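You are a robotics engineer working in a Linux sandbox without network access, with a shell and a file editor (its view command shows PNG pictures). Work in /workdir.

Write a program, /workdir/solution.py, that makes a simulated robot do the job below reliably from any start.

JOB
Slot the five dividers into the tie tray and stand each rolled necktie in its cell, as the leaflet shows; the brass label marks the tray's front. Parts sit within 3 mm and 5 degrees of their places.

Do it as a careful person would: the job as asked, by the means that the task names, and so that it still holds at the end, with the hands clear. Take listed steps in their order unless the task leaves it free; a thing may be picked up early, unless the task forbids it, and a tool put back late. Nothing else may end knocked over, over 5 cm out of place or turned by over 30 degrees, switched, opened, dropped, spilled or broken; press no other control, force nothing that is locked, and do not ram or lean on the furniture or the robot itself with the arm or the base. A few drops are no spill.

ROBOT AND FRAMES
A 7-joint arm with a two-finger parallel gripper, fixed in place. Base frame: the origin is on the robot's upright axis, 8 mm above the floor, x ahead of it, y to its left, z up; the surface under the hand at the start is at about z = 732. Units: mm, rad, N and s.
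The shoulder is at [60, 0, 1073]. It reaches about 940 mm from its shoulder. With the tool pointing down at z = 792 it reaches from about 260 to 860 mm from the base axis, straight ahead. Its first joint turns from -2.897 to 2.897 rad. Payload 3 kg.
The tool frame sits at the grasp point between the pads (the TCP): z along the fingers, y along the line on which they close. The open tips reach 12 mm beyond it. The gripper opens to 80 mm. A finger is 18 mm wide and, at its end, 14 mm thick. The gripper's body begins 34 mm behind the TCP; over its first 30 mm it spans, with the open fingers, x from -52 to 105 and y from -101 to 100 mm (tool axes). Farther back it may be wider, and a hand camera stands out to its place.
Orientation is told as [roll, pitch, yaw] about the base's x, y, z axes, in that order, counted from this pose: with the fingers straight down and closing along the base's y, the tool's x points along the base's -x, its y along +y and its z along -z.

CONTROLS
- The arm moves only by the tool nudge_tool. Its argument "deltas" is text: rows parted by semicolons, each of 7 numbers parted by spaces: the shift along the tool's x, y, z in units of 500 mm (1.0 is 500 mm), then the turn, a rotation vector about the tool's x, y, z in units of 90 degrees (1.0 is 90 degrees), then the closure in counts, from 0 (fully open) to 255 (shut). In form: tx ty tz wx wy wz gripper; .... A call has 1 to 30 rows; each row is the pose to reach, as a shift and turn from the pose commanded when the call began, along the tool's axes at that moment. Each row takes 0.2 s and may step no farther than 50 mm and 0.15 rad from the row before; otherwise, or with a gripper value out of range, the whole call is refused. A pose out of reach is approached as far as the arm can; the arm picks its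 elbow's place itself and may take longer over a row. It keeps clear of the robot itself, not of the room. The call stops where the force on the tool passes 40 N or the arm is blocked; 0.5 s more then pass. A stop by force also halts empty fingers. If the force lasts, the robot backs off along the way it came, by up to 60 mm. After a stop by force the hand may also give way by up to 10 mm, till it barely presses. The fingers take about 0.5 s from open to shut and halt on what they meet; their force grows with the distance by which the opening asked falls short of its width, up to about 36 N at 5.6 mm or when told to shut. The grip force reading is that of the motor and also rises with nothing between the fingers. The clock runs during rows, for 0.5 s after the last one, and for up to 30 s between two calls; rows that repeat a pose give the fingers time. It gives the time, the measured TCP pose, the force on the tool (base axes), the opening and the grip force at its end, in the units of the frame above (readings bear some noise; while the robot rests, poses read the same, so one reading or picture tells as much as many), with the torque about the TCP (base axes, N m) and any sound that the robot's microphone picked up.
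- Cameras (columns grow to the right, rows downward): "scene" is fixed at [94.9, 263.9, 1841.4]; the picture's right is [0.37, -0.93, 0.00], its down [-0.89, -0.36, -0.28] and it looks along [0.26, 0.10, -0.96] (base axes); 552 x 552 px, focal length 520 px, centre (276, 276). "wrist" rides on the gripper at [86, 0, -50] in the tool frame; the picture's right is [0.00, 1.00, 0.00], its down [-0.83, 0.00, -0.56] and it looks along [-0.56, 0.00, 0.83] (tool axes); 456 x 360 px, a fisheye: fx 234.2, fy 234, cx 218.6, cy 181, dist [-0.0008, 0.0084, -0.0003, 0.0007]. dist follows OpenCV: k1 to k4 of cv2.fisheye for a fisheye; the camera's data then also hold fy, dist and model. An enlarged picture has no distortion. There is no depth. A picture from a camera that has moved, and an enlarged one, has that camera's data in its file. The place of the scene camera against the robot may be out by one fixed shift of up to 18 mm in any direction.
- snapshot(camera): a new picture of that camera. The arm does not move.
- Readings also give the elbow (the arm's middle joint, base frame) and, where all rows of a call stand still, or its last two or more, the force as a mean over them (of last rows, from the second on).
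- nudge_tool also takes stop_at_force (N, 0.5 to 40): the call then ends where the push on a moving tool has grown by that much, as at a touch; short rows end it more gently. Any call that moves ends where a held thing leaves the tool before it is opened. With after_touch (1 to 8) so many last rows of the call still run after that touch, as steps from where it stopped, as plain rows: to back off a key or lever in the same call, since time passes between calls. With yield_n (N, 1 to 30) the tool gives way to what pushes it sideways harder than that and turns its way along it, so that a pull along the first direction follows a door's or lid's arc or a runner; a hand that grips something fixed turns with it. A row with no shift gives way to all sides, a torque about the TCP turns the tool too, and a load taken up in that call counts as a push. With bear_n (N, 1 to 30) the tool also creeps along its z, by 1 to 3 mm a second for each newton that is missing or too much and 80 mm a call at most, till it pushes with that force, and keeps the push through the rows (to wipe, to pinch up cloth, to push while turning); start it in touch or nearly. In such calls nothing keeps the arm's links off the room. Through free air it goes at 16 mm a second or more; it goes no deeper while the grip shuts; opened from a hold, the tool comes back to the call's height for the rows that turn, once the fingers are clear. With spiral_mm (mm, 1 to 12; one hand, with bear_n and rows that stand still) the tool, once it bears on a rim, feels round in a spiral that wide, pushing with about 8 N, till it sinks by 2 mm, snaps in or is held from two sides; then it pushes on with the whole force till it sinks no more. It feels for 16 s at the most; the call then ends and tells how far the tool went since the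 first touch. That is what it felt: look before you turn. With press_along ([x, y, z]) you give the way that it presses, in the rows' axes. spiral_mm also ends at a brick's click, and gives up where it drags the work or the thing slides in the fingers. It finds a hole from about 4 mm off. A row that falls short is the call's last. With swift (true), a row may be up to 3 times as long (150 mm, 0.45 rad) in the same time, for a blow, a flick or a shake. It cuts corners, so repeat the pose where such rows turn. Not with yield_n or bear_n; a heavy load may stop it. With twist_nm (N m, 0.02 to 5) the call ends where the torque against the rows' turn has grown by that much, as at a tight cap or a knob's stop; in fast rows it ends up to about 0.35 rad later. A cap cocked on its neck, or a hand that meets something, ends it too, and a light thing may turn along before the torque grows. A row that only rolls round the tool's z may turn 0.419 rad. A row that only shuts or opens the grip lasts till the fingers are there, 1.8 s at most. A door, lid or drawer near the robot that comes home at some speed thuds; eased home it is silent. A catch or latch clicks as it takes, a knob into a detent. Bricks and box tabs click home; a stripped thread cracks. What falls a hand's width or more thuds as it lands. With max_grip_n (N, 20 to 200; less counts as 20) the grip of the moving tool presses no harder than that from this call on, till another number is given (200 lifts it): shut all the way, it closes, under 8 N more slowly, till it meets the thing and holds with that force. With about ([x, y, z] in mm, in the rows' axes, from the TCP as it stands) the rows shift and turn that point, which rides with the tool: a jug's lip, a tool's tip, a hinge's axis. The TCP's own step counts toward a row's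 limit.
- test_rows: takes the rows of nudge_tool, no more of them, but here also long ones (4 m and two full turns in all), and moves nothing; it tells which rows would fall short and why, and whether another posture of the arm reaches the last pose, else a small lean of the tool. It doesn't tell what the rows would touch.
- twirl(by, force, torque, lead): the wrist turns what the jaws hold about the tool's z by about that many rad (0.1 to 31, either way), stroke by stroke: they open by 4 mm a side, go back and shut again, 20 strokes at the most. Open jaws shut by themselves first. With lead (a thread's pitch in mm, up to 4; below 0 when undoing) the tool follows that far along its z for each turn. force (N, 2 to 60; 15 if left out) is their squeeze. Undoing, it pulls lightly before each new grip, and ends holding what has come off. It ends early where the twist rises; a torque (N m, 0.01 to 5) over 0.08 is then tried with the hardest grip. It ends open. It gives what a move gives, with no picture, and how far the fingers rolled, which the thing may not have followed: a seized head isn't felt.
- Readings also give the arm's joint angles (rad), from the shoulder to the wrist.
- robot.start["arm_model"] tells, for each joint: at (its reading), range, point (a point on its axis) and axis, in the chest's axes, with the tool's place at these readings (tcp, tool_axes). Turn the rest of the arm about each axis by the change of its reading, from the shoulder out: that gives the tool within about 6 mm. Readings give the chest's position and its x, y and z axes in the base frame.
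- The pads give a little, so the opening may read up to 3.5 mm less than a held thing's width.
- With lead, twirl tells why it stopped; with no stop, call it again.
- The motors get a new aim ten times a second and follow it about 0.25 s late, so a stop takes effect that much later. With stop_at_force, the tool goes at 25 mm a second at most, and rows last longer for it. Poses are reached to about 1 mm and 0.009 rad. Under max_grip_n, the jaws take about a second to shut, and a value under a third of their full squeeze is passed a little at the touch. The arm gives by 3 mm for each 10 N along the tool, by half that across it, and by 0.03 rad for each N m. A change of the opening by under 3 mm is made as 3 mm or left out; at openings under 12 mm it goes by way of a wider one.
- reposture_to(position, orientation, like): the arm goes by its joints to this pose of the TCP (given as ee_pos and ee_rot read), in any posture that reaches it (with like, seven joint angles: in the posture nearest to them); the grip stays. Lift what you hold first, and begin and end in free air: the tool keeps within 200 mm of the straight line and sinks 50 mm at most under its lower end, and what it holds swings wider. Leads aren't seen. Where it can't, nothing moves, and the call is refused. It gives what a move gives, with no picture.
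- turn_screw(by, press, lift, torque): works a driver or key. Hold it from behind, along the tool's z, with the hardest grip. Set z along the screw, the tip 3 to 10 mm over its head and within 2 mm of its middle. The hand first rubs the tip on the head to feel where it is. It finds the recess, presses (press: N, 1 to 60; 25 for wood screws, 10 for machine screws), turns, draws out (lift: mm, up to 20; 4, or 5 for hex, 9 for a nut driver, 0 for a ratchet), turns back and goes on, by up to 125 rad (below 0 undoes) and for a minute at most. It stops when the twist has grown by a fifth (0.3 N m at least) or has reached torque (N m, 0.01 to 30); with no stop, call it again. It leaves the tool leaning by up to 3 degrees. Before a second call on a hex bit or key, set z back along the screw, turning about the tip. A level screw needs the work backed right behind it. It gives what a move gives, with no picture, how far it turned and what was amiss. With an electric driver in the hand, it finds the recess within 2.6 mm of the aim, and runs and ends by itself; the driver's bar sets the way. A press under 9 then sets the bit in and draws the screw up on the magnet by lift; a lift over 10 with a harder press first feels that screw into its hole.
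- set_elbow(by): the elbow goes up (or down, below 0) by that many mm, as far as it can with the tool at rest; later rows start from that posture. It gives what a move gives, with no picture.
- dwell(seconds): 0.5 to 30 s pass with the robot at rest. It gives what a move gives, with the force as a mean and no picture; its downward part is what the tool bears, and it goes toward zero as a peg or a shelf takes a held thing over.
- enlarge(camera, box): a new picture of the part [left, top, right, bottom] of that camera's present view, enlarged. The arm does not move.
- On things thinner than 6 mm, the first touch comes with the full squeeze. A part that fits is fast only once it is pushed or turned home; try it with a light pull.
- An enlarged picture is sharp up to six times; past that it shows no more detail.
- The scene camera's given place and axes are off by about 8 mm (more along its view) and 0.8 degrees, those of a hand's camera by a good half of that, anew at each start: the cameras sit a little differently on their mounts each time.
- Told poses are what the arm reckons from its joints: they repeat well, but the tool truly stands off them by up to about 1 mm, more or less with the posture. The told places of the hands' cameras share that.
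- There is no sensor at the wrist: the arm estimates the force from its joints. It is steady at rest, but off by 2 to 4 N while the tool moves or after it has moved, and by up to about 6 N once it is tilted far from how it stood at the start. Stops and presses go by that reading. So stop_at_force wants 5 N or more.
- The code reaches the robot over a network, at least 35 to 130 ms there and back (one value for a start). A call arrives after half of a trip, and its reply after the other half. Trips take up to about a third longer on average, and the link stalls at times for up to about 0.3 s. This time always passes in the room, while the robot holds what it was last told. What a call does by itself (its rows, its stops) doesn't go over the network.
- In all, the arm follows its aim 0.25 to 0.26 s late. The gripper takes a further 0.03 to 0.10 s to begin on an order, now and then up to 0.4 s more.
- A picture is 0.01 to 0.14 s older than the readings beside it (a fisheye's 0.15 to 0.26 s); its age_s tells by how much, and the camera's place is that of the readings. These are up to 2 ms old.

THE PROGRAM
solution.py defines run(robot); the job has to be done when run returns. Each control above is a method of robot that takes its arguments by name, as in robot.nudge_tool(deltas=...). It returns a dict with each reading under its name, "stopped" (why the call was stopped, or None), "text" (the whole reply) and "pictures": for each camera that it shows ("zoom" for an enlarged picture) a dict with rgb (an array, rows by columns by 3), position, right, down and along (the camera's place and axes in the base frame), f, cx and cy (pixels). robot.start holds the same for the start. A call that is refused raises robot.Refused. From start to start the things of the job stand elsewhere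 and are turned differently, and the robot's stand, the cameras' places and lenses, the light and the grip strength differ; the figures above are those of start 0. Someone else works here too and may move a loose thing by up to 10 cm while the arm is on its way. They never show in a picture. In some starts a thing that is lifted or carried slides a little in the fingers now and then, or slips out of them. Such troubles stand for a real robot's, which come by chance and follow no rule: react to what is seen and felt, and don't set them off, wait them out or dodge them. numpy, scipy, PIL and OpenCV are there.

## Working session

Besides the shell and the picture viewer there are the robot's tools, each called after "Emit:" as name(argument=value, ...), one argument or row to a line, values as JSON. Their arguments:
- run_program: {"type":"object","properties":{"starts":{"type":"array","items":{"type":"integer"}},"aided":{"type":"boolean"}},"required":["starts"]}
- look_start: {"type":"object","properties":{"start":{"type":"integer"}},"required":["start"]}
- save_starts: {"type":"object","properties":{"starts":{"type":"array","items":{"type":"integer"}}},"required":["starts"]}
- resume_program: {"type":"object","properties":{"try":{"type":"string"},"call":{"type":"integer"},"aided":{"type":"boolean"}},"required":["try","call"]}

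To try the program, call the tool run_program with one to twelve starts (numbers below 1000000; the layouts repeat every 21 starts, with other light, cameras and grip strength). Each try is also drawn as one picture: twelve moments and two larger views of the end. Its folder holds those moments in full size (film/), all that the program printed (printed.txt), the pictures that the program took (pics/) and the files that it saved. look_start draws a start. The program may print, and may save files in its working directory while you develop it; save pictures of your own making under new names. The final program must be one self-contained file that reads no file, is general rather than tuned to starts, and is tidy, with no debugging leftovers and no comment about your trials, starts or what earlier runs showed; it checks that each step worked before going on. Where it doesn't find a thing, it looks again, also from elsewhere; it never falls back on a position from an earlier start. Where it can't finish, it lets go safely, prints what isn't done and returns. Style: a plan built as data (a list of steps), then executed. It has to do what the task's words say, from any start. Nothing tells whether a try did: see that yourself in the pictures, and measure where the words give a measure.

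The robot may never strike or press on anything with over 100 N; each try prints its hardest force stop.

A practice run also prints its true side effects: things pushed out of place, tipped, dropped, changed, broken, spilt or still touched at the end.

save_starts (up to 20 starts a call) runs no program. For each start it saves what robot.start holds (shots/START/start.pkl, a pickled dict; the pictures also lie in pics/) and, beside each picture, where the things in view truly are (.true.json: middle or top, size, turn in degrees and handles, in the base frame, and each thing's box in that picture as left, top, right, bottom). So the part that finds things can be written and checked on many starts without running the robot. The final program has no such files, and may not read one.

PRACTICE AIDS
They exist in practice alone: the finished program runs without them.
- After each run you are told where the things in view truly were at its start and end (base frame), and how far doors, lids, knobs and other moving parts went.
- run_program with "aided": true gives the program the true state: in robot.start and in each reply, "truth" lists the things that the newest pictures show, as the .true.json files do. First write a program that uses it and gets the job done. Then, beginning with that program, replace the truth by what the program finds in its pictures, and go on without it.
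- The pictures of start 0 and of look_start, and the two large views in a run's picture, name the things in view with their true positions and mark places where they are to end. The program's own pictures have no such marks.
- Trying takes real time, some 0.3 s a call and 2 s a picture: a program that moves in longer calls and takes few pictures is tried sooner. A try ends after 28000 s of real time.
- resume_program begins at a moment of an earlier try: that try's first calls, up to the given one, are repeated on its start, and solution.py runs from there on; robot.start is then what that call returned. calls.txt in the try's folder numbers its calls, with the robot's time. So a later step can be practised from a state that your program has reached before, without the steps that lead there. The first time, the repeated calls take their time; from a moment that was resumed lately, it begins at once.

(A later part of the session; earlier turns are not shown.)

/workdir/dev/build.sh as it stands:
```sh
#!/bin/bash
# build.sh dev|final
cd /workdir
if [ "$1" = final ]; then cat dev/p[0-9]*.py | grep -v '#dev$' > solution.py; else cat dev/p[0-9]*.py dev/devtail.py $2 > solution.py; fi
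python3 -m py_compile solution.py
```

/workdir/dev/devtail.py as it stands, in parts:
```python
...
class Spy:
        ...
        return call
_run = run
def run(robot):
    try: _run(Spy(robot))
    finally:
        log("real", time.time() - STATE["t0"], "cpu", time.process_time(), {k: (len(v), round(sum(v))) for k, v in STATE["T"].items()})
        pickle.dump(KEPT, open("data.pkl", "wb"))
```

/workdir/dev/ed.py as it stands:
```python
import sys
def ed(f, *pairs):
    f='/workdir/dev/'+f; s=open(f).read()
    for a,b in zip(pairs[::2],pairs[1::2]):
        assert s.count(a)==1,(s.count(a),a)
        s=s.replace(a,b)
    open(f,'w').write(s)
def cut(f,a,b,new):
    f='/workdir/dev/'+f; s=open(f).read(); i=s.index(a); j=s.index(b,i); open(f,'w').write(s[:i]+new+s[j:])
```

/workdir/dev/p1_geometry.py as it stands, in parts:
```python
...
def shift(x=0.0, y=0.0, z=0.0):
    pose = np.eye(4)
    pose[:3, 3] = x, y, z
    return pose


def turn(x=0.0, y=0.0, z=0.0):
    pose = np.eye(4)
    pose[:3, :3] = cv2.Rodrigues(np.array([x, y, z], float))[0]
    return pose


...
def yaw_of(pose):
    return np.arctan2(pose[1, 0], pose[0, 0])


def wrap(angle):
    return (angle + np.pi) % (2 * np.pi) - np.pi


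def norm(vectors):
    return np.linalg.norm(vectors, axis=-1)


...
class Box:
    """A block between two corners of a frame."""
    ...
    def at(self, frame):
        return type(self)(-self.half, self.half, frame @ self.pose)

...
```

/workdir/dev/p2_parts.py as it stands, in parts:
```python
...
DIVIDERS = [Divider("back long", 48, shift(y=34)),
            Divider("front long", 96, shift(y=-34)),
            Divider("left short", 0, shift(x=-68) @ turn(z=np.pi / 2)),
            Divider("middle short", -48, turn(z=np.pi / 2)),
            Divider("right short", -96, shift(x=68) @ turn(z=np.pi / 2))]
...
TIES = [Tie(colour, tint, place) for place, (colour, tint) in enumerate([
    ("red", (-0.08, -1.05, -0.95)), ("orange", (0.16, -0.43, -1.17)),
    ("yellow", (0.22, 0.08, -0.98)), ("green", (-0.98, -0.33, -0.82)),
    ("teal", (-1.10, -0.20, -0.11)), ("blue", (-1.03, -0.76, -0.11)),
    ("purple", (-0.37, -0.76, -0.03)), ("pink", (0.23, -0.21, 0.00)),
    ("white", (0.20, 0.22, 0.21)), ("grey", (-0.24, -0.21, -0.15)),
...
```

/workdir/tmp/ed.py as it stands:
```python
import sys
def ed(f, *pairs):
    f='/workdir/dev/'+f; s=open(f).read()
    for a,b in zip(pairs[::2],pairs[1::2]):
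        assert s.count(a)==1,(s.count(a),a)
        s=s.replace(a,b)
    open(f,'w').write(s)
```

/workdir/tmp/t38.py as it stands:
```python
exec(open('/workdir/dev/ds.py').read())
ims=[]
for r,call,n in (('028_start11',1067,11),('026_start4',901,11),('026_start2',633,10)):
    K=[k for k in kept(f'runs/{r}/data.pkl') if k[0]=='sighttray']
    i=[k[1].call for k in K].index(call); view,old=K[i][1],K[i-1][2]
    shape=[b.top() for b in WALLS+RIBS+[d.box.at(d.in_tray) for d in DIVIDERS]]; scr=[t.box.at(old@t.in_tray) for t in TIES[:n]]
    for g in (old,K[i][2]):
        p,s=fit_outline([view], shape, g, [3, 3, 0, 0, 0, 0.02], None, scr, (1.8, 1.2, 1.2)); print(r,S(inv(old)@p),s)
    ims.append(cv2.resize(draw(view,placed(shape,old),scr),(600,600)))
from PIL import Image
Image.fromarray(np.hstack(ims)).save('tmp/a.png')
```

View /workdir/tmp/a.png

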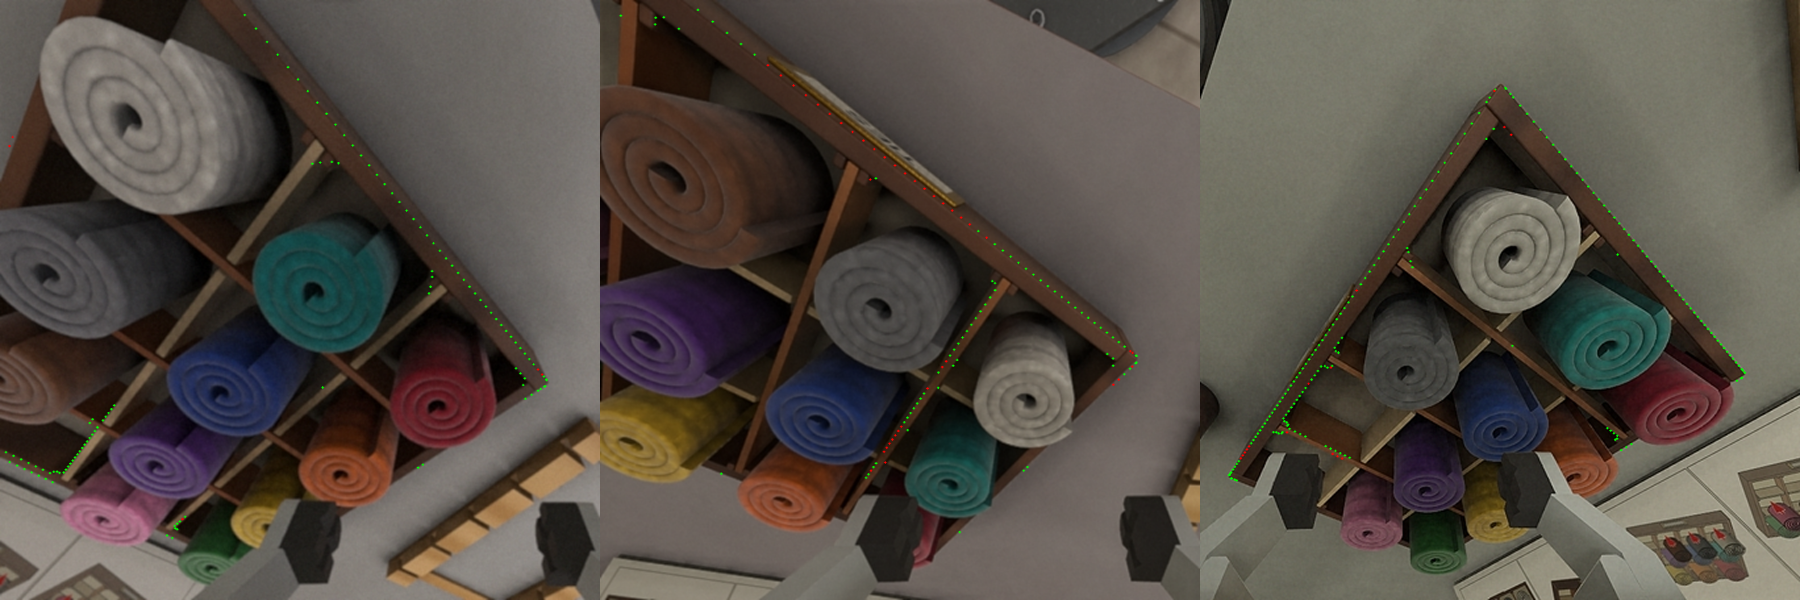

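```bash
cd /workdir; cat dev/p1_geometry.py
```

```text
import collections
import functools
import itertools

import cv2
import numpy as np
from scipy import ndimage, optimize, spatial
from scipy.spatial.transform import Rotation


class Trouble(Exception):
    """A step did not work out."""


# ---------------------------------------------------------------- geometry (poses are 4 x 4, mm)

def shift(x=0.0, y=0.0, z=0.0):
    pose = np.eye(4)
    pose[:3, 3] = x, y, z
    return pose


def turn(x=0.0, y=0.0, z=0.0):
    pose = np.eye(4)
    pose[:3, :3] = cv2.Rodrigues(np.array([x, y, z], float))[0]
    return pose


def step_pose(step):
    return shift(*step[:3]) @ turn(*step[3:])


def pose_step(pose):
    return np.r_[pose[:3, 3], Rotation.from_matrix(pose[:3, :3]).as_rotvec()]


def inv(pose):
    return np.linalg.inv(pose)


def apply(pose, points):
    return np.asarray(points, float) @ pose[:3, :3].T + pose[:3, 3]


def yaw_of(pose):
    return np.arctan2(pose[1, 0], pose[0, 0])


def wrap(angle):
    return (angle + np.pi) % (2 * np.pi) - np.pi


def norm(vectors):
    return np.linalg.norm(vectors, axis=-1)


def unit(vectors):
    return vectors / np.maximum(norm(vectors), 1e-9)[..., None]


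def square_grid(half, cell):
    axis = np.arange(-round(half / cell), round(half / cell) + 1) * cell
    x, y = np.meshgrid(axis, axis)
    return np.stack([x, y, 0 * x], -1)


def blur(image, sigma):
    return cv2.GaussianBlur(image.astype(np.float32), (0, 0), sigma)


def placed(shape, pose):
    return [box.at(pose) for box in shape]


class Box:
    """A block between two corners of a frame."""

    def __init__(self, low, high, frame=np.eye(4)):
        self.half = np.abs(np.subtract(high, low)) / 2
        self.pose = frame @ shift(*np.add(low, high) / 2)

    def at(self, frame):
        return type(self)(-self.half, self.half, frame @ self.pose)

    def top(self):
        return Box((*-self.half[:2], self.half[2] - 0.1), self.half, self.pose)

    def distance(self, points):
        gap = np.abs(apply(inv(self.pose), points)) - self.half
        return norm(np.maximum(gap, 0)) + np.minimum(gap.max(-1), 0)

    def hides(self, eye, points, margin):
        back = inv(self.pose)
        start = apply(back, eye)
        ray = apply(back, points) - start + 1e-9
        one, other = (-self.half - margin - start) / ray, (self.half + margin - start) / ray
        enter, leave = np.minimum(one, other).max(-1), np.maximum(one, other).min(-1)
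        return (enter < leave) & (enter < 1) & (leave > 0)

    def skin(self, spacing):
        axes = [np.linspace(-h, h, int(np.ceil(2 * h / spacing)) + 1) for h in self.half]
        grid = np.stack(np.meshgrid(*axes), -1).reshape(-1, 3)
        return apply(self.pose, grid[(np.abs(grid) > self.half - 1e-6).any(1)])


class Drum(Box):
    """The cylinder about z that fills a block."""

    def distance(self, points):
        local = apply(inv(self.pose), points)
        gap = np.stack([norm(local[..., :2]), np.abs(local[..., 2])], -1) - self.half[1:]
        return norm(np.maximum(gap, 0)) + np.minimum(gap.max(-1), 0)
```

```bash
cd /workdir; python3 - <<'E'
import sys; sys.path.insert(0,'dev')
from ed import ed,cut
ed('p1_geometry.py','''        gap = np.stack([norm(local[..., :2]), np.abs(local[..., 2])], -1) - self.half[1:]
        return norm(np.maximum(gap, 0)) + np.minimum(gap.max(-1), 0)
''','''        gap = np.stack([norm(local[..., :2]), np.abs(local[..., 2])], -1) - self.half[1:]
        return norm(np.maximum(gap, 0)) + np.minimum(gap.max(-1), 0)

    def hides(self, eye, points, margin):
        blocks = [Box(-self.half, self.half, self.pose @ turn(z=angle)) for angle in (0, np.pi / 6, np.pi / 3)]
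        return np.logical_and.reduce([block.hides(eye, points, margin) for block in blocks])
''')
E
python3 tmp/t38.py; dev/build.sh final; python3 -m pyflakes solution.py 2>&1 | head; grep -n -E "log\(|keep\(|STATE" solution.py | grep -v "np.log" | head; dev/build.sh dev
```

```text
028_start11 [-0.2  0.4 -0.   0.   0.   0.1] 0.9800995024875622
028_start11 [8.  0.4 0.  0.  0.  0. ] 0.8448275862068966
026_start4 [ 0.2  0.2  0.   0.  -0.   0. ] 0.8097826086956522
026_start4 [ 8.3  8.3  0.  -0.   0.   0.1] 0.6989247311827957
026_start2 [ 0.1 -0.   0.  -0.  -0.  -0. ] 0.9456521739130435
026_start2 [ 0.1 -2.5  0.  -0.  -0.  -0. ] 0.6351791530944625
python3.13: No module named pyflakes
```

```bash
cd /workdir; python3 - <<'E'
import sys; sys.path.insert(0,'dev')
from ed import ed,cut
ed('devtail.py','''    try: _run(Spy(robot))
''','''    try: _run(Spy(robot)); verdict(robot)
''','''_run = run
''','''def verdict(robot):
    T = robot.snapshot(camera="wrist").get("truth")
    if not T: return
    t = [t for t in T if "tray" in t["name"]][0]; tray = shift(*t["centre"]) @ turn(z=np.radians(t["yaw"])) @ shift(0, 1, -19); out = []
    for p in DIVIDERS + TIES[:10]:
        goal = p.box.at(tray @ p.in_tray).pose; t = min((t for t in T if p.name.split()[-1] in t["name"] and "tray" not in t["name"]), key=lambda t: norm(goal[:3, 3] - t["centre"]))
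        a = wrap(np.radians(t["yaw"]) - yaw_of(goal)); a = wrap(2 * a) / 2 if p in DIVIDERS else a
        out.append((norm(goal[:3, 3] - t["centre"]), abs(np.degrees(a)), t.get("tilt", 0)))
    print("worst dividers", np.max(out[:5], 0).round(1), "ties", np.max(out[5:], 0).round(1))
_run = run
''')
E
dev/build.sh dev
```

```text
(no output)
```

Emit:
run_program(
  starts=[315,316,318,320,321,325,327,328,330,331,332,324],
  aided=true,
)

```text
start 315: the program did not end by itself; ended at 31 s after 24 calls; force stops 0; side effects: none; picture: runs/029_start315/film.png
truly, at the start (base frame, mm): tie tray middle [449.0, 371.0, 763.0], turned -54.0 degrees; long divider middle [248.0, 684.0, 766.0], turned -39.0 degrees; long divider middle [277.0, 722.0, 766.0], turned -39.0 degrees; short divider middle [158.0, 571.0, 766.0], turned -39.0 degrees; short divider middle [188.0, 609.0, 766.0], turned -39.0 degrees; short divider middle [218.0, 647.0, 766.0], turned -39.0 degrees; rolled necktie middle [671.0, -14.0, 774.0], turned -22.0 degrees; rolled necktie middle [784.0, 22.0, 774.0], turned 18.0 degrees; rolled necktie middle [676.0, 375.0, 774.0], turned 8.0 degrees; rolled necktie middle [326.0, 261.0, 774.0], turned 137.0 degrees; rolled necktie middle [685.0, 191.0, 774.0], turned 21.0 degrees; rolled necktie middle [481.0, 149.0, 774.0], turned 39.0 degrees; rolled necktie middle [581.0, 189.0, 774.0], turned -131.0 degrees; rolled necktie middle [754.0, 278.0, 774.0], turned -137.0 degrees; rolled necktie middle [800.0, 216.0, 774.0], turned -70.0 degrees; rolled necktie middle [539.0, 94.0, 774.0], turned 18.0 degrees
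truly, at the end (base frame, mm): tie tray middle [449.0, 371.0, 763.0], turned -54.0 degrees; long divider middle [248.0, 684.0, 766.0], turned -39.0 degrees; long divider middle [277.0, 722.0, 766.0], turned -39.0 degrees; short divider middle [158.0, 571.0, 766.0], turned -39.0 degrees; short divider middle [188.0, 609.0, 766.0], turned -39.0 degrees; short divider middle [218.0, 647.0, 766.0], turned -39.0 degrees; rolled necktie middle [671.0, -14.0, 774.0], turned -22.0 degrees; rolled necktie middle [784.0, 22.0, 774.0], turned 18.0 degrees; rolled necktie middle [676.0, 375.0, 774.0], turned 8.0 degrees; rolled necktie middle [326.0, 261.0, 774.0], turned 137.0 degrees; rolled necktie middle [685.0, 191.0, 774.0], turned 21.0 degrees; rolled necktie middle [481.0, 149.0, 774.0], turned 39.0 degrees; rolled necktie middle [581.0, 189.0, 774.0], turned -131.0 degrees; rolled necktie middle [754.0, 278.0, 774.0], turned -137.0 degrees; rolled necktie middle [800.0, 216.0, 774.0], turned -70.0 degrees; rolled necktie middle [539.0, 94.0, 774.0], turned 18.0 degrees

start 316: the program ran to its end; ended at 756 s after 586 calls; force stops 0; side effects: none; picture: runs/029_start316/film.png
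truly, at the start (base frame, mm): tie tray middle [421.0, 576.0, 769.0], turned -37.0 degrees; long divider middle [130.0, 700.0, 772.0], turned -35.0 degrees; long divider middle [158.0, 739.0, 772.0], turned -35.0 degrees; short divider middle [47.0, 582.0, 772.0], turned -35.0 degrees; short divider middle [75.0, 622.0, 772.0], turned -35.0 degrees; short divider middle [103.0, 661.0, 772.0], turned -35.0 degrees; rolled necktie middle [606.0, 189.0, 780.0], turned 45.0 degrees; rolled necktie middle [716.0, 219.0, 780.0], turned 30.0 degrees; rolled necktie middle [591.0, 456.0, 780.0], turned -110.0 degrees; rolled necktie middle [660.0, 110.0, 780.0], turned -153.0 degrees; rolled necktie middle [808.0, 425.0, 780.0], turned -41.0 degrees; rolled necktie middle [764.0, 360.0, 780.0], turned -151.0 degrees; rolled necktie middle [498.0, 353.0, 780.0], turned 62.0 degrees; rolled necktie middle [706.0, 538.0, 780.0], turned -153.0 degrees; rolled necktie middle [488.0, 190.0, 780.0], turned -69.0 degrees; rolled necktie middle [567.0, 284.0, 780.0], turned 17.0 degrees
truly, at the end (base frame, mm): tie tray middle [422.0, 571.0, 769.0], turned -37.0 degrees; long divider middle [443.0, 599.0, 772.0], turned -37.0 degrees; long divider middle [402.0, 545.0, 772.0], turned -37.0 degrees; short divider middle [477.0, 531.0, 772.0], turned -127.0 degrees; short divider middle [422.0, 572.0, 772.0], turned -127.0 degrees; short divider middle [368.0, 613.0, 772.0], turned -127.0 degrees; rolled necktie middle [382.0, 688.0, 786.0], turned -37.0 degrees; rolled necktie middle [436.0, 648.0, 786.0], turned -37.0 degrees; rolled necktie middle [490.0, 607.0, 786.0], turned -36.0 degrees; rolled necktie middle [545.0, 566.0, 786.0], turned -36.0 degrees; rolled necktie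 middle [342.0, 633.0, 786.0], turned -37.0 degrees; rolled necktie middle [395.0, 593.0, 786.0], turned -36.0 degrees; rolled necktie middle [451.0, 552.0, 786.0], turned -38.0 degrees; rolled necktie middle [504.0, 511.0, 786.0], turned -34.0 degrees; rolled necktie middle [301.0, 579.0, 786.0], turned -36.0 degrees; rolled necktie middle [355.0, 537.0, 786.0], turned -37.0 degrees
Done.
worst dividers [0.6 0.  0. ] ties [1.5 3.  0. ]

start 318: the program ran to its end; ended at 743 s after 569 calls; force stops 0; side effects: none; picture: runs/029_start318/film.png
truly, at the start (base frame, mm): tie tray middle [480.0, 406.0, 764.0], turned 52.0 degrees; long divider middle [269.0, 677.0, 767.0], turned -55.0 degrees; long divider middle [309.0, 704.0, 767.0], turned -55.0 degrees; short divider middle [151.0, 595.0, 767.0], turned -55.0 degrees; short divider middle [190.0, 622.0, 767.0], turned -55.0 degrees; short divider middle [230.0, 649.0, 767.0], turned -55.0 degrees; rolled necktie middle [764.0, -15.0, 775.0], turned -46.0 degrees; rolled necktie middle [711.0, 78.0, 775.0], turned 46.0 degrees; rolled necktie middle [839.0, 237.0, 775.0], turned -24.0 degrees; rolled necktie middle [624.0, 119.0, 775.0], turned 78.0 degrees; rolled necktie middle [905.0, 126.0, 775.0], turned -146.0 degrees; rolled necktie middle [710.0, 242.0, 775.0], turned -56.0 degrees; rolled necktie middle [528.0, 199.0, 775.0], turned 29.0 degrees; rolled necktie middle [660.0, 304.0, 775.0], turned 56.0 degrees; rolled necktie middle [552.0, 69.0, 775.0], turned 109.0 degrees; rolled necktie middle [606.0, 225.0, 775.0], turned 65.0 degrees
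truly, at the end (base frame, mm): tie tray middle [471.0, 406.0, 764.0], turned 52.0 degrees; long divider middle [443.0, 427.0, 767.0], turned -128.0 degrees; long divider middle [497.0, 385.0, 767.0], turned -128.0 degrees; short divider middle [512.0, 460.0, 767.0], turned -38.0 degrees; short divider middle [470.0, 407.0, 767.0], turned 142.0 degrees; short divider middle [428.0, 353.0, 767.0], turned 142.0 degrees; rolled necktie middle [355.0, 369.0, 781.0], turned 49.0 degrees; rolled necktie middle [396.0, 422.0, 781.0], turned 51.0 degrees; rolled necktie middle [438.0, 477.0, 781.0], turned 51.0 degrees; rolled necktie middle [480.0, 529.0, 781.0], turned 52.0 degrees; rolled necktie middle [407.0, 326.0, 781.0], turned 53.0 degrees; rolled necktie middle [449.0, 381.0, 781.0], turned 52.0 degrees; rolled necktie middle [491.0, 433.0, 781.0], turned 51.0 degrees; rolled necktie middle [534.0, 487.0, 781.0], turned 50.0 degrees; rolled necktie middle [462.0, 284.0, 781.0], turned 51.0 degrees; rolled necktie middle [504.0, 338.0, 781.0], turned 51.0 degrees
look over the table: the looks at the tray do not agree
stand the orange tie in its cell: the orange tie has slipped out of the fingers
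Done.
worst dividers [0.7 0.  0. ] ties [1.8 3.  0. ]

start 320: the program ran to its end; ended at 700 s after 588 calls; force stops 0; side effects: none; picture: runs/029_start320/film.png
truly, at the start (base frame, mm): tie tray middle [415.0, 449.0, 761.0], turned -44.0 degrees; long divider middle [190.0, 702.0, 764.0], turned -32.0 degrees; long divider middle [216.0, 743.0, 764.0], turned -32.0 degrees; short divider middle [115.0, 579.0, 764.0], turned -32.0 degrees; short divider middle [140.0, 620.0, 764.0], turned -32.0 degrees; short divider middle [165.0, 661.0, 764.0], turned -32.0 degrees; rolled necktie middle [690.0, 421.0, 772.0], turned 46.0 degrees; rolled necktie middle [710.0, 188.0, 772.0], turned 55.0 degrees; rolled necktie middle [640.0, 26.0, 772.0], turned -89.0 degrees; rolled necktie middle [246.0, 389.0, 772.0], turned 118.0 degrees; rolled necktie middle [649.0, 278.0, 772.0], turned -66.0 degrees; rolled necktie middle [813.0, 268.0, 772.0], turned 71.0 degrees; rolled necktie middle [573.0, 314.0, 772.0], turned 58.0 degrees; rolled necktie middle [596.0, 542.0, 772.0], turned 27.0 degrees; rolled necktie middle [517.0, 181.0, 772.0], turned -28.0 degrees; rolled necktie middle [436.0, 651.0, 772.0], turned 103.0 degrees
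truly, at the end (base frame, mm): tie tray middle [413.0, 444.0, 761.0], turned -44.0 degrees; long divider middle [437.0, 469.0, 764.0], turned -44.0 degrees; long divider middle [390.0, 420.0, 764.0], turned -44.0 degrees; short divider middle [463.0, 397.0, 764.0], turned -133.0 degrees; short divider middle [414.0, 445.0, 764.0], turned -134.0 degrees; short divider middle [364.0, 492.0, 764.0], turned -134.0 degrees; rolled necktie middle [387.0, 565.0, 778.0], turned -44.0 degrees; rolled necktie middle [435.0, 518.0, 778.0], turned -43.0 degrees; rolled necktie middle [486.0, 471.0, 778.0], turned -42.0 degrees; rolled necktie middle [535.0, 423.0, 778.0], turned -43.0 degrees; rolled necktie middle [341.0, 515.0, 778.0], turned -43.0 degrees; rolled necktie middle [389.0, 467.0, 778.0], turned -44.0 degrees; rolled necktie middle [438.0, 421.0, 778.0], turned -44.0 degrees; rolled necktie middle [488.0, 374.0, 778.0], turned -44.0 degrees; rolled necktie middle [294.0, 465.0, 778.0], turned -43.0 degrees; rolled necktie middle [343.0, 418.0, 778.0], turned -44.0 degrees
stand the yellow tie in its cell: the yellow tie has slipped out of the fingers
Done.
worst dividers [0.8 1.  0. ] ties [1.9 2.  0. ]

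start 321: the program ran to its end; ended at 1835 s after 1588 calls; force stops 0; side effects: none; picture: runs/029_start321/film.png
truly, at the start (base frame, mm): tie tray middle [424.0, 373.0, 753.0], turned -52.0 degrees; long divider middle [212.0, 601.0, 756.0], turned -57.0 degrees; long divider middle [252.0, 627.0, 756.0], turned -57.0 degrees; short divider middle [91.0, 522.0, 756.0], turned -57.0 degrees; short divider middle [132.0, 548.0, 756.0], turned -57.0 degrees; short divider middle [172.0, 574.0, 756.0], turned -57.0 degrees; rolled necktie middle [764.0, 218.0, 764.0], turned -169.0 degrees; rolled necktie middle [316.0, 160.0, 764.0], turned 95.0 degrees; rolled necktie middle [667.0, 126.0, 764.0], turned -79.0 degrees; rolled necktie middle [408.0, 97.0, 764.0], turned 132.0 degrees; rolled necktie middle [545.0, -62.0, 764.0], turned -54.0 degrees; rolled necktie middle [737.0, 48.0, 764.0], turned 56.0 degrees; rolled necktie middle [486.0, 141.0, 764.0], turned -71.0 degrees; rolled necktie middle [634.0, 293.0, 764.0], turned 45.0 degrees; rolled necktie middle [535.0, 49.0, 764.0], turned 124.0 degrees; rolled necktie middle [586.0, 228.0, 764.0], turned 174.0 degrees
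truly, at the end (base frame, mm): tie tray middle [422.0, 367.0, 753.0], turned -51.0 degrees; long divider middle [449.0, 389.0, 756.0], turned -51.0 degrees; long divider middle [396.0, 346.0, 756.0], turned -51.0 degrees; short divider middle [465.0, 315.0, 756.0], turned -141.0 degrees; short divider middle [422.0, 368.0, 756.0], turned -141.0 degrees; short divider middle [379.0, 420.0, 756.0], turned -141.0 degrees; rolled necktie middle [412.0, 491.0, 770.0], turned -50.0 degrees; rolled necktie middle [454.0, 438.0, 770.0], turned -50.0 degrees; rolled necktie middle [497.0, 384.0, 770.0], turned -49.0 degrees; rolled necktie middle [539.0, 332.0, 770.0], turned -50.0 degrees; rolled necktie middle [360.0, 447.0, 770.0], turned -50.0 degrees; rolled necktie middle [402.0, 395.0, 770.0], turned -52.0 degrees; rolled necktie middle [444.0, 342.0, 770.0], turned -59.0 degrees; rolled necktie middle [487.0, 289.0, 770.0], turned -52.0 degrees; rolled necktie middle [305.0, 405.0, 770.0], turned -51.0 degrees; rolled necktie middle [349.0, 352.0, 770.0], turned -51.0 degrees
check the filled tray: not all ties stand as they should
check the filled tray: not all ties stand as they should
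check the filled tray: not all ties stand as they should
check the filled tray: not all ties stand as they should
check the filled tray: not all ties stand as they should
check the filled tray: not all ties stand as they should
Not done: check the filled tray; take the hand away
worst dividers [1.1 0.  0. ] ties [1.4 8.  0. ]

start 325: the program ran to its end; ended at 111 s after 87 calls; force stops 0; side effects: none; picture: runs/029_start325/film.png
truly, at the start (base frame, mm): tie tray middle [559.0, 344.0, 767.0], turned -95.0 degrees; long divider middle [663.0, 650.0, 770.0], turned -105.0 degrees; long divider middle [710.0, 638.0, 770.0], turned -105.0 degrees; short divider middle [524.0, 688.0, 770.0], turned -105.0 degrees; short divider middle [570.0, 675.0, 770.0], turned -105.0 degrees; short divider middle [617.0, 663.0, 770.0], turned -105.0 degrees; rolled necktie middle [698.0, -164.0, 778.0], turned 131.0 degrees; rolled necktie middle [421.0, -4.0, 778.0], turned -56.0 degrees; rolled necktie middle [724.0, -56.0, 778.0], turned -109.0 degrees; rolled necktie middle [358.0, 184.0, 778.0], turned -73.0 degrees; rolled necktie middle [606.0, 143.0, 778.0], turned -34.0 degrees; rolled necktie middle [560.0, -42.0, 778.0], turned -159.0 degrees; rolled necktie middle [741.0, 72.0, 778.0], turned -179.0 degrees; rolled necktie middle [490.0, 109.0, 778.0], turned -60.0 degrees; rolled necktie middle [477.0, -167.0, 778.0], turned -169.0 degrees; rolled necktie middle [721.0, 245.0, 778.0], turned 147.0 degrees
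truly, at the end (base frame, mm): tie tray middle [559.0, 344.0, 767.0], turned -95.0 degrees; long divider middle [663.0, 650.0, 770.0], turned -105.0 degrees; long divider middle [710.0, 638.0, 770.0], turned -105.0 degrees; short divider middle [524.0, 688.0, 770.0], turned -105.0 degrees; short divider middle [570.0, 675.0, 770.0], turned -105.0 degrees; short divider middle [617.0, 663.0, 770.0], turned -105.0 degrees; rolled necktie middle [698.0, -164.0, 778.0], turned 131.0 degrees; rolled necktie middle [421.0, -4.0, 778.0], turned -56.0 degrees; rolled necktie middle [724.0, -56.0, 778.0], turned -109.0 degrees; rolled necktie middle [358.0, 184.0, 778.0], turned -73.0 degrees; rolled necktie middle [606.0, 143.0, 778.0], turned -34.0 degrees; rolled necktie middle [560.0, -42.0, 778.0], turned -159.0 degrees; rolled necktie middle [741.0, 72.0, 778.0], turned -179.0 degrees; rolled necktie middle [490.0, 109.0, 778.0], turned -60.0 degrees; rolled necktie middle [477.0, -167.0, 778.0], turned -169.0 degrees; rolled necktie middle [721.0, 245.0, 778.0], turned 147.0 degrees
slot in the back long divider: there is no clear way for the hand
slot in the back long divider: the rack was not found again
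slot in the back long divider: the rack was not found again
slot in the back long divider: the rack was not found again
slot in the back long divider: the rack was not found again
slot in the back long divider: the rack was not found again
Not done: slot in the back long divider; slot in the front long divider; slot in the left short divider; slot in the middle short divider; put the rack back; slot in the right short divider; stand the red tie in its cell; stand the orange tie in its cell; stand the yellow tie in its cell; stand the green tie in its cell; stand the teal tie in its cell; stand the blue tie in its cell; stand the purple tie in its cell; stand the pink tie in its cell; stand the white tie in its cell; stand the grey tie in its cell; stand the brown tie in its cell; check the filled tray; take the hand away
worst dividers [389.4  80.    0. ] ties [301.7 118.    0. ]

start 327: the program ran to its end; ended at 708 s after 506 calls; force stops 0; side effects: none; picture: runs/029_start327/film.png
truly, at the start (base frame, mm): tie tray middle [362.0, 569.0, 749.0], turned 140.0 degrees; long divider middle [119.0, 762.0, 752.0], turned -55.0 degrees; long divider middle [158.0, 789.0, 752.0], turned -55.0 degrees; short divider middle [0.0, 681.0, 752.0], turned -55.0 degrees; short divider middle [40.0, 708.0, 752.0], turned -55.0 degrees; short divider middle [79.0, 735.0, 752.0], turned -55.0 degrees; rolled necktie middle [348.0, 331.0, 760.0], turned -96.0 degrees; rolled necktie middle [734.0, 268.0, 760.0], turned 55.0 degrees; rolled necktie middle [646.0, 517.0, 760.0], turned -2.0 degrees; rolled necktie middle [593.0, 343.0, 760.0], turned -69.0 degrees; rolled necktie middle [474.0, 219.0, 760.0], turned -117.0 degrees; rolled necktie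 middle [665.0, 95.0, 760.0], turned 156.0 degrees; rolled necktie middle [561.0, 264.0, 760.0], turned 67.0 degrees; rolled necktie middle [477.0, 359.0, 760.0], turned -32.0 degrees; rolled necktie middle [541.0, 434.0, 760.0], turned -150.0 degrees; rolled necktie middle [786.0, 492.0, 760.0], turned 154.0 degrees
truly, at the end (base frame, mm): tie tray middle [363.0, 558.0, 749.0], turned 140.0 degrees; long divider middle [341.0, 531.0, 752.0], turned -40.0 degrees; long divider middle [384.0, 583.0, 752.0], turned -40.0 degrees; short divider middle [310.0, 600.0, 752.0], turned -130.0 degrees; short divider middle [362.0, 557.0, 752.0], turned -130.0 degrees; short divider middle [415.0, 513.0, 752.0], turned -130.0 degrees; rolled necktie middle [398.0, 439.0, 766.0], turned 140.0 degrees; rolled necktie middle [345.0, 484.0, 766.0], turned 139.0 degrees; rolled necktie middle [292.0, 528.0, 766.0], turned 140.0 degrees; rolled necktie middle [240.0, 571.0, 766.0], turned 137.0 degrees; rolled necktie middle [441.0, 492.0, 766.0], turned 141.0 degrees; rolled necktie middle [390.0, 535.0, 766.0], turned 140.0 degrees; rolled necktie middle [336.0, 580.0, 766.0], turned 139.0 degrees; rolled necktie middle [283.0, 622.0, 766.0], turned 140.0 degrees; rolled necktie middle [485.0, 545.0, 766.0], turned 140.0 degrees; rolled necktie middle [432.0, 588.0, 766.0], turned 138.0 degrees
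Done.
worst dividers [1. 0. 0.] ties [1.6 3.  0. ]

start 328: the program ran to its end; ended at 1574 s after 1366 calls; force stops 0; side effects: none; picture: runs/029_start328/film.png
truly, at the start (base frame, mm): tie tray middle [487.0, 437.0, 758.0], turned -50.0 degrees; long divider middle [383.0, 750.0, 761.0], turned -62.0 degrees; long divider middle [426.0, 772.0, 761.0], turned -62.0 degrees; short divider middle [255.0, 683.0, 761.0], turned -62.0 degrees; short divider middle [298.0, 706.0, 761.0], turned -62.0 degrees; short divider middle [340.0, 728.0, 761.0], turned -62.0 degrees; rolled necktie middle [786.0, 123.0, 769.0], turned 64.0 degrees; rolled necktie middle [541.0, 235.0, 769.0], turned 22.0 degrees; rolled necktie middle [671.0, 266.0, 769.0], turned -157.0 degrees; rolled necktie middle [379.0, 301.0, 769.0], turned -49.0 degrees; rolled necktie middle [801.0, 1.0, 769.0], turned -87.0 degrees; rolled necktie middle [782.0, 353.0, 769.0], turned 124.0 degrees; rolled necktie middle [642.0, 173.0, 769.0], turned 129.0 degrees; rolled necktie middle [657.0, 502.0, 769.0], turned 115.0 degrees; rolled necktie middle [734.0, 189.0, 769.0], turned 96.0 degrees; rolled necktie middle [668.0, 80.0, 769.0], turned 92.0 degrees
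truly, at the end (base frame, mm): tie tray middle [488.0, 432.0, 758.0], turned -49.0 degrees; long divider middle [514.0, 455.0, 761.0], turned -49.0 degrees; long divider middle [463.0, 410.0, 761.0], turned -49.0 degrees; short divider middle [533.0, 381.0, 761.0], turned -139.0 degrees; short divider middle [488.0, 433.0, 761.0], turned -139.0 degrees; short divider middle [444.0, 485.0, 761.0], turned -139.0 degrees; rolled necktie middle [474.0, 555.0, 775.0], turned -49.0 degrees; rolled necktie middle [518.0, 504.0, 775.0], turned -49.0 degrees; rolled necktie middle [562.0, 452.0, 775.0], turned -48.0 degrees; rolled necktie middle [607.0, 399.0, 775.0], turned -50.0 degrees; rolled necktie middle [423.0, 510.0, 775.0], turned -47.0 degrees; rolled necktie middle [466.0, 459.0, 775.0], turned -50.0 degrees; rolled necktie middle [510.0, 407.0, 775.0], turned -48.0 degrees; rolled necktie middle [556.0, 356.0, 775.0], turned -49.0 degrees; rolled necktie middle [370.0, 466.0, 775.0], turned -51.0 degrees; rolled necktie middle [414.0, 414.0, 775.0], turned -53.0 degrees
check the filled tray: not all ties stand as they should
check the filled tray: not all ties stand as they should
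check the filled tray: not all ties stand as they should
check the filled tray: not all ties stand as they should
Done.
worst dividers [1. 0. 0.] ties [1.3 4.  0. ]

start 330: the program ran to its end; ended at 1149 s after 879 calls; force stops 0; side effects: none; picture: runs/029_start330/film.png
truly, at the start (base frame, mm): tie tray middle [313.0, 538.0, 760.0], turned -51.0 degrees; long divider middle [124.0, 794.0, 763.0], turned -48.0 degrees; long divider middle [160.0, 826.0, 763.0], turned -48.0 degrees; short divider middle [16.0, 698.0, 763.0], turned -48.0 degrees; short divider middle [52.0, 730.0, 763.0], turned -48.0 degrees; short divider middle [88.0, 762.0, 763.0], turned -48.0 degrees; rolled necktie middle [778.0, 348.0, 771.0], turned -3.0 degrees; rolled necktie middle [415.0, 228.0, 771.0], turned -127.0 degrees; rolled necktie middle [648.0, 396.0, 771.0], turned -34.0 degrees; rolled necktie middle [514.0, 431.0, 771.0], turned -152.0 degrees; rolled necktie middle [443.0, 313.0, 771.0], turned -58.0 degrees; rolled necktie middle [731.0, 197.0, 771.0], turned 91.0 degrees; rolled necktie middle [314.0, 288.0, 771.0], turned -35.0 degrees; rolled necktie middle [583.0, 491.0, 771.0], turned 174.0 degrees; rolled necktie middle [526.0, 167.0, 771.0], turned -162.0 degrees; rolled necktie middle [253.0, 343.0, 771.0], turned -125.0 degrees
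truly, at the end (base frame, mm): tie tray middle [312.0, 526.0, 760.0], turned -50.0 degrees; long divider middle [339.0, 548.0, 763.0], turned -50.0 degrees; long divider middle [287.0, 505.0, 763.0], turned -50.0 degrees; short divider middle [356.0, 475.0, 763.0], turned -140.0 degrees; short divider middle [313.0, 527.0, 763.0], turned -140.0 degrees; short divider middle [269.0, 579.0, 763.0], turned -140.0 degrees; rolled necktie middle [300.0, 648.0, 777.0], turned -52.0 degrees; rolled necktie middle [343.0, 598.0, 777.0], turned -49.0 degrees; rolled necktie middle [388.0, 544.0, 777.0], turned -51.0 degrees; rolled necktie middle [430.0, 492.0, 777.0], turned -51.0 degrees; rolled necktie middle [248.0, 606.0, 777.0], turned -49.0 degrees; rolled necktie middle [290.0, 553.0, 777.0], turned -50.0 degrees; rolled necktie middle [335.0, 501.0, 777.0], turned -50.0 degrees; rolled necktie middle [378.0, 449.0, 777.0], turned -51.0 degrees; rolled necktie middle [195.0, 563.0, 777.0], turned -50.0 degrees; rolled necktie middle [238.0, 510.0, 777.0], turned -51.0 degrees
slot in the back long divider: the back long divider has slid in the fingers
slot in the back long divider: the back long divider has slid in the fingers
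stand the green tie in its cell: the hand was stopped (stopped in row 6: the force on the tool changed by as
stand the green tie in its cell: the green tie has slipped out of the fingers
stand the pink tie in its cell: the pink tie has slipped out of the fingers
check the filled tray: the brown tie has slipped out of the fingers
Done.
worst dividers [0.7 0.  0. ] ties [1.9 2.  0. ]

start 331: the program ran to its end; ended at 947 s after 758 calls; force stops 0; side effects: none; picture: runs/029_start331/film.png
truly, at the start (base frame, mm): tie tray middle [475.0, 98.0, 757.0], turned -85.0 degrees; long divider middle [563.0, 420.0, 760.0], turned -103.0 degrees; long divider middle [610.0, 409.0, 760.0], turned -103.0 degrees; short divider middle [423.0, 453.0, 760.0], turned -103.0 degrees; short divider middle [470.0, 442.0, 760.0], turned -103.0 degrees; short divider middle [516.0, 431.0, 760.0], turned -103.0 degrees; rolled necktie middle [602.0, -186.0, 768.0], turned 55.0 degrees; rolled necktie middle [416.0, -374.0, 768.0], turned 83.0 degrees; rolled necktie middle [631.0, 102.0, 768.0], turned -7.0 degrees; rolled necktie middle [565.0, -93.0, 768.0], turned 65.0 degrees; rolled necktie middle [356.0, -120.0, 768.0], turned -102.0 degrees; rolled necktie middle [605.0, -350.0, 768.0], turned -83.0 degrees; rolled necktie middle [435.0, -110.0, 768.0], turned -80.0 degrees; rolled necktie middle [650.0, -8.0, 768.0], turned -112.0 degrees; rolled necktie middle [496.0, -262.0, 768.0], turned 154.0 degrees; rolled necktie middle [820.0, -175.0, 768.0], turned -156.0 degrees
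truly, at the end (base frame, mm): tie tray middle [469.0, 96.0, 757.0], turned -86.0 degrees; long divider middle [504.0, 98.0, 760.0], turned -86.0 degrees; long divider middle [436.0, 93.0, 760.0], turned -86.0 degrees; short divider middle [474.0, 27.0, 760.0], turned -176.0 degrees; short divider middle [470.0, 96.0, 760.0], turned -176.0 degrees; short divider middle [465.0, 163.0, 760.0], turned -176.0 degrees; rolled necktie middle [530.0, 203.0, 774.0], turned -86.0 degrees; rolled necktie middle [535.0, 135.0, 774.0], turned -87.0 degrees; rolled necktie middle [541.0, 66.0, 774.0], turned -86.0 degrees; rolled necktie middle [546.0, -2.0, 774.0], turned -87.0 degrees; rolled necktie middle [463.0, 198.0, 774.0], turned -85.0 degrees; rolled necktie middle [468.0, 129.0, 774.0], turned -85.0 degrees; rolled necktie middle [473.0, 62.0, 774.0], turned -86.0 degrees; rolled necktie middle [478.0, -6.0, 774.0], turned -84.0 degrees; rolled necktie middle [396.0, 193.0, 774.0], turned -85.0 degrees; rolled necktie middle [399.0, 124.0, 774.0], turned -85.0 degrees
stand the grey tie in its cell: there is no clear way for the hand
check the filled tray: not all ties stand as they should
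Done.
worst dividers [1.4 0.  0. ] ties [1.5 2.  0. ]

start 332: the program ran to its end; ended at 622 s after 492 calls; force stops 0; side effects: none; picture: runs/029_start332/film.png
truly, at the start (base frame, mm): tie tray middle [420.0, 483.0, 769.0], turned 49.0 degrees; long divider middle [170.0, 710.0, 772.0], turned -53.0 degrees; long divider middle [208.0, 739.0, 772.0], turned -53.0 degrees; short divider middle [55.0, 623.0, 772.0], turned -53.0 degrees; short divider middle [93.0, 652.0, 772.0], turned -53.0 degrees; short divider middle [131.0, 681.0, 772.0], turned -53.0 degrees; rolled necktie middle [571.0, 62.0, 780.0], turned 14.0 degrees; rolled necktie middle [673.0, -10.0, 780.0], turned 2.0 degrees; rolled necktie middle [650.0, 160.0, 780.0], turned 77.0 degrees; rolled necktie middle [407.0, 186.0, 780.0], turned -34.0 degrees; rolled necktie middle [807.0, 249.0, 780.0], turned 72.0 degrees; rolled necktie middle [516.0, 328.0, 780.0], turned -32.0 degrees; rolled necktie middle [520.0, 131.0, 780.0], turned 122.0 degrees; rolled necktie middle [661.0, 396.0, 780.0], turned -38.0 degrees; rolled necktie middle [779.0, 128.0, 780.0], turned -28.0 degrees; rolled necktie middle [644.0, 275.0, 780.0], turned -102.0 degrees
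truly, at the end (base frame, mm): tie tray middle [415.0, 472.0, 769.0], turned 48.0 degrees; long divider middle [389.0, 496.0, 772.0], turned -132.0 degrees; long divider middle [440.0, 451.0, 772.0], turned -132.0 degrees; short divider middle [460.0, 524.0, 772.0], turned -42.0 degrees; short divider middle [414.0, 473.0, 772.0], turned -42.0 degrees; short divider middle [369.0, 423.0, 772.0], turned -42.0 degrees; rolled necktie middle [296.0, 443.0, 786.0], turned 48.0 degrees; rolled necktie middle [342.0, 494.0, 786.0], turned 46.0 degrees; rolled necktie middle [387.0, 544.0, 786.0], turned 46.0 degrees; rolled necktie middle [431.0, 594.0, 786.0], turned 47.0 degrees; rolled necktie middle [348.0, 397.0, 786.0], turned 46.0 degrees; rolled necktie middle [392.0, 449.0, 786.0], turned 48.0 degrees; rolled necktie middle [437.0, 498.0, 786.0], turned 48.0 degrees; rolled necktie middle [483.0, 550.0, 786.0], turned 47.0 degrees; rolled necktie middle [397.0, 352.0, 786.0], turned 48.0 degrees; rolled necktie middle [442.0, 403.0, 786.0], turned 45.0 degrees
stand the pink tie in its cell: the pink tie has slipped out of the fingers
Done.
worst dividers [1.2 0.  0. ] ties [2. 3. 0.]

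start 324: the program ran to its end; ended at 808 s after 635 calls; force stops 0; side effects: none; picture: runs/029_start324/film.png
truly, at the start (base frame, mm): tie tray middle [489.0, 376.0, 752.0], turned -51.0 degrees; long divider middle [292.0, 637.0, 755.0], turned -60.0 degrees; long divider middle [333.0, 661.0, 755.0], turned -60.0 degrees; short divider middle [167.0, 564.0, 755.0], turned -60.0 degrees; short divider middle [209.0, 589.0, 755.0], turned -60.0 degrees; short divider middle [250.0, 613.0, 755.0], turned -60.0 degrees; rolled necktie middle [860.0, 115.0, 763.0], turned -94.0 degrees; rolled necktie middle [757.0, 189.0, 763.0], turned -129.0 degrees; rolled necktie middle [878.0, 369.0, 763.0], turned -24.0 degrees; rolled necktie middle [575.0, 37.0, 763.0], turned 66.0 degrees; rolled necktie middle [796.0, 299.0, 763.0], turned 26.0 degrees; rolled necktie middle [817.0, 6.0, 763.0], turned -79.0 degrees; rolled necktie middle [258.0, 381.0, 763.0], turned 79.0 degrees; rolled necktie middle [656.0, 433.0, 763.0], turned 33.0 degrees; rolled necktie middle [382.0, 263.0, 763.0], turned 132.0 degrees; rolled necktie middle [654.0, 223.0, 763.0], turned -30.0 degrees
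truly, at the end (base frame, mm): tie tray middle [488.0, 372.0, 752.0], turned -51.0 degrees; long divider middle [515.0, 394.0, 755.0], turned -51.0 degrees; long divider middle [462.0, 351.0, 755.0], turned -51.0 degrees; short divider middle [531.0, 320.0, 755.0], turned -141.0 degrees; short divider middle [489.0, 373.0, 755.0], turned -141.0 degrees; short divider middle [446.0, 425.0, 755.0], turned -141.0 degrees; rolled necktie middle [476.0, 495.0, 769.0], turned -50.0 degrees; rolled necktie middle [520.0, 443.0, 769.0], turned -50.0 degrees; rolled necktie middle [564.0, 389.0, 769.0], turned -51.0 degrees; rolled necktie middle [606.0, 337.0, 769.0], turned -50.0 degrees; rolled necktie middle [424.0, 451.0, 769.0], turned -52.0 degrees; rolled necktie middle [468.0, 399.0, 769.0], turned -51.0 degrees; rolled necktie middle [510.0, 346.0, 769.0], turned -51.0 degrees; rolled necktie middle [554.0, 293.0, 769.0], turned -51.0 degrees; rolled necktie middle [371.0, 409.0, 769.0], turned -53.0 degrees; rolled necktie middle [415.0, 355.0, 769.0], turned -51.0 degrees
slot in the back long divider: the back long divider has slid in the fingers
Done.
worst dividers [0.6 0.  0. ] ties [1.5 2.  0. ]
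```

```bash
cd /workdir; cat runs/029_start315/printed.txt | tail; ls runs/029_start315; tail -5 runs/029_start315/log.txt | cut -c1-200; tail -3 runs/029_start315/calls.txt; echo; grep -v -E "TINT|  tie|no tie|elbow" runs/029_start325/log.txt | head -14 | cut -c1-200; echo; grep -h "find rack" runs/02[4-9]*/log.txt | awk '{print $4,$5}' | sort -n | tr '\n' ';'; echo; grep -h calibrate runs/029_start318/log.txt | cut -c1-150;  grep -h "find tray" runs/029_start318/log.txt; grep -h "real" runs/029*/log.txt | cut -c1-40
```

```text
calls.txt
film
film.png
log.txt
pics
printed.txt
solution.py
[0] == look over the table
[3] find tray 0.66 [452.4 371.6 738.3  -0.    0.  -54.6]
[6] find leaflet 0.71 [-82.  38.   0.   0.   0.   0.]
22 28.8 s test_rows
23 30.8 s nudge_tool
24 30.9 s enlarge

[0] == look over the table
[3] find tray 0.6 [570.8 344.9 747.1   0.    0.  -95.1]
[6] find tray 0.67 [569.2 348.6 743.2   0.    0.  -95.2]
[9] find leaflet 0.59 [173.9 -17.9   0.    0.    0.  -34.4]
[27] calibrate 1.18 [ 6.3 -5.4 -6.4  0.3 -0.1 -0.5] ERR[0.  0.7 1.1] 0.4 tilt 0
[30] find leaflet 0.72 [167.2 -20.5   0.    0.    0.  -35.2]
[33] find rack 0.68 0.89 [ 616.6  665.3  749.1   -0.    -0.  -104.8]
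[58] sight tray 0.92 0.9 [-0.1  0.1 -0.  -0.   0.  -0.1] ERR[0.1 0.8 1.1] 0.3 tilt 0
[58] label 0.85 152 240
[58] == slot in the back long divider
[58] TROUBLE there is no clear way for the hand
[62] sight tray 0.83 0.96 [-0.5 -0.2 -0.  -0.   0.   0.1] ERR[-0.   1.3  1.1] 0.4 tilt 0
[63] sight tray 0.91 0.99 [ 0.3 -0.3 -0.  -0.   0.  -0. ] ERR[-0.3  1.   1.1] 0.4 tilt 0
[63] TROUBLE the rack was not found again

0.47 0.69;0.47 0.71;0.5 0.74;0.5 0.77;0.51 0.74;0.51 0.85;0.52 0.73;0.52 0.74;0.53 0.75;0.53 0.76;0.55 0.81;0.55 0.89;0.56 0.81;0.56 0.84;0.57 0.73;0.57 0.79;0.58 0.8;0.59 0.8;0.59 0.87;0.59 0.92;0.6 0.76;0.6 0.77;0.6 0.77;0.6 0.8;0.6 0.89;0.61 0.87;0.63 0.79;0.65 0.89;0.66 0.74;0.67 0.9;0.67 0.91;0.68 0.89;0.74 0.82;
[25] calibrate 3.36 [ 3.1 -3.5 -5.   0.2 -0.2 -0.3] ERR[-1.1  1.2 -1. ] -0.3 tilt 0
[51] calibrate 0.85 [ 3.3 -3.1 -6.2  0.2 -0.2 -0.2] ERR[-1.2  1.   0.3] -0.2 tilt 0
[3] find tray 0.76 [484.1 411.7 740.3   0.   -0.   51.6]
[29] find tray 0.74 [483.8 411.9 740.5   0.    0.   51.7]
[585] real 609.35 cpu 31.18 {'test_rows'
[568] real 605.5 cpu 45.05 {'test_rows':
[587] real 613.26 cpu 41.66 {'test_rows'
[1587] real 1384.68 cpu 155.24 {'test_ro
[634] real 704.5 cpu 39.89 {'test_rows':
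[86] real 132.79 cpu 39.77 {'test_rows':
[505] real 564.08 cpu 28.75 {'test_rows'
[1365] real 1215.26 cpu 127.68 {'test_ro
[878] real 971.54 cpu 91.71 {'test_rows'
[757] real 763.03 cpu 60.27 {'test_rows'
[491] real 536.45 cpu 34.68 {'test_rows'
```

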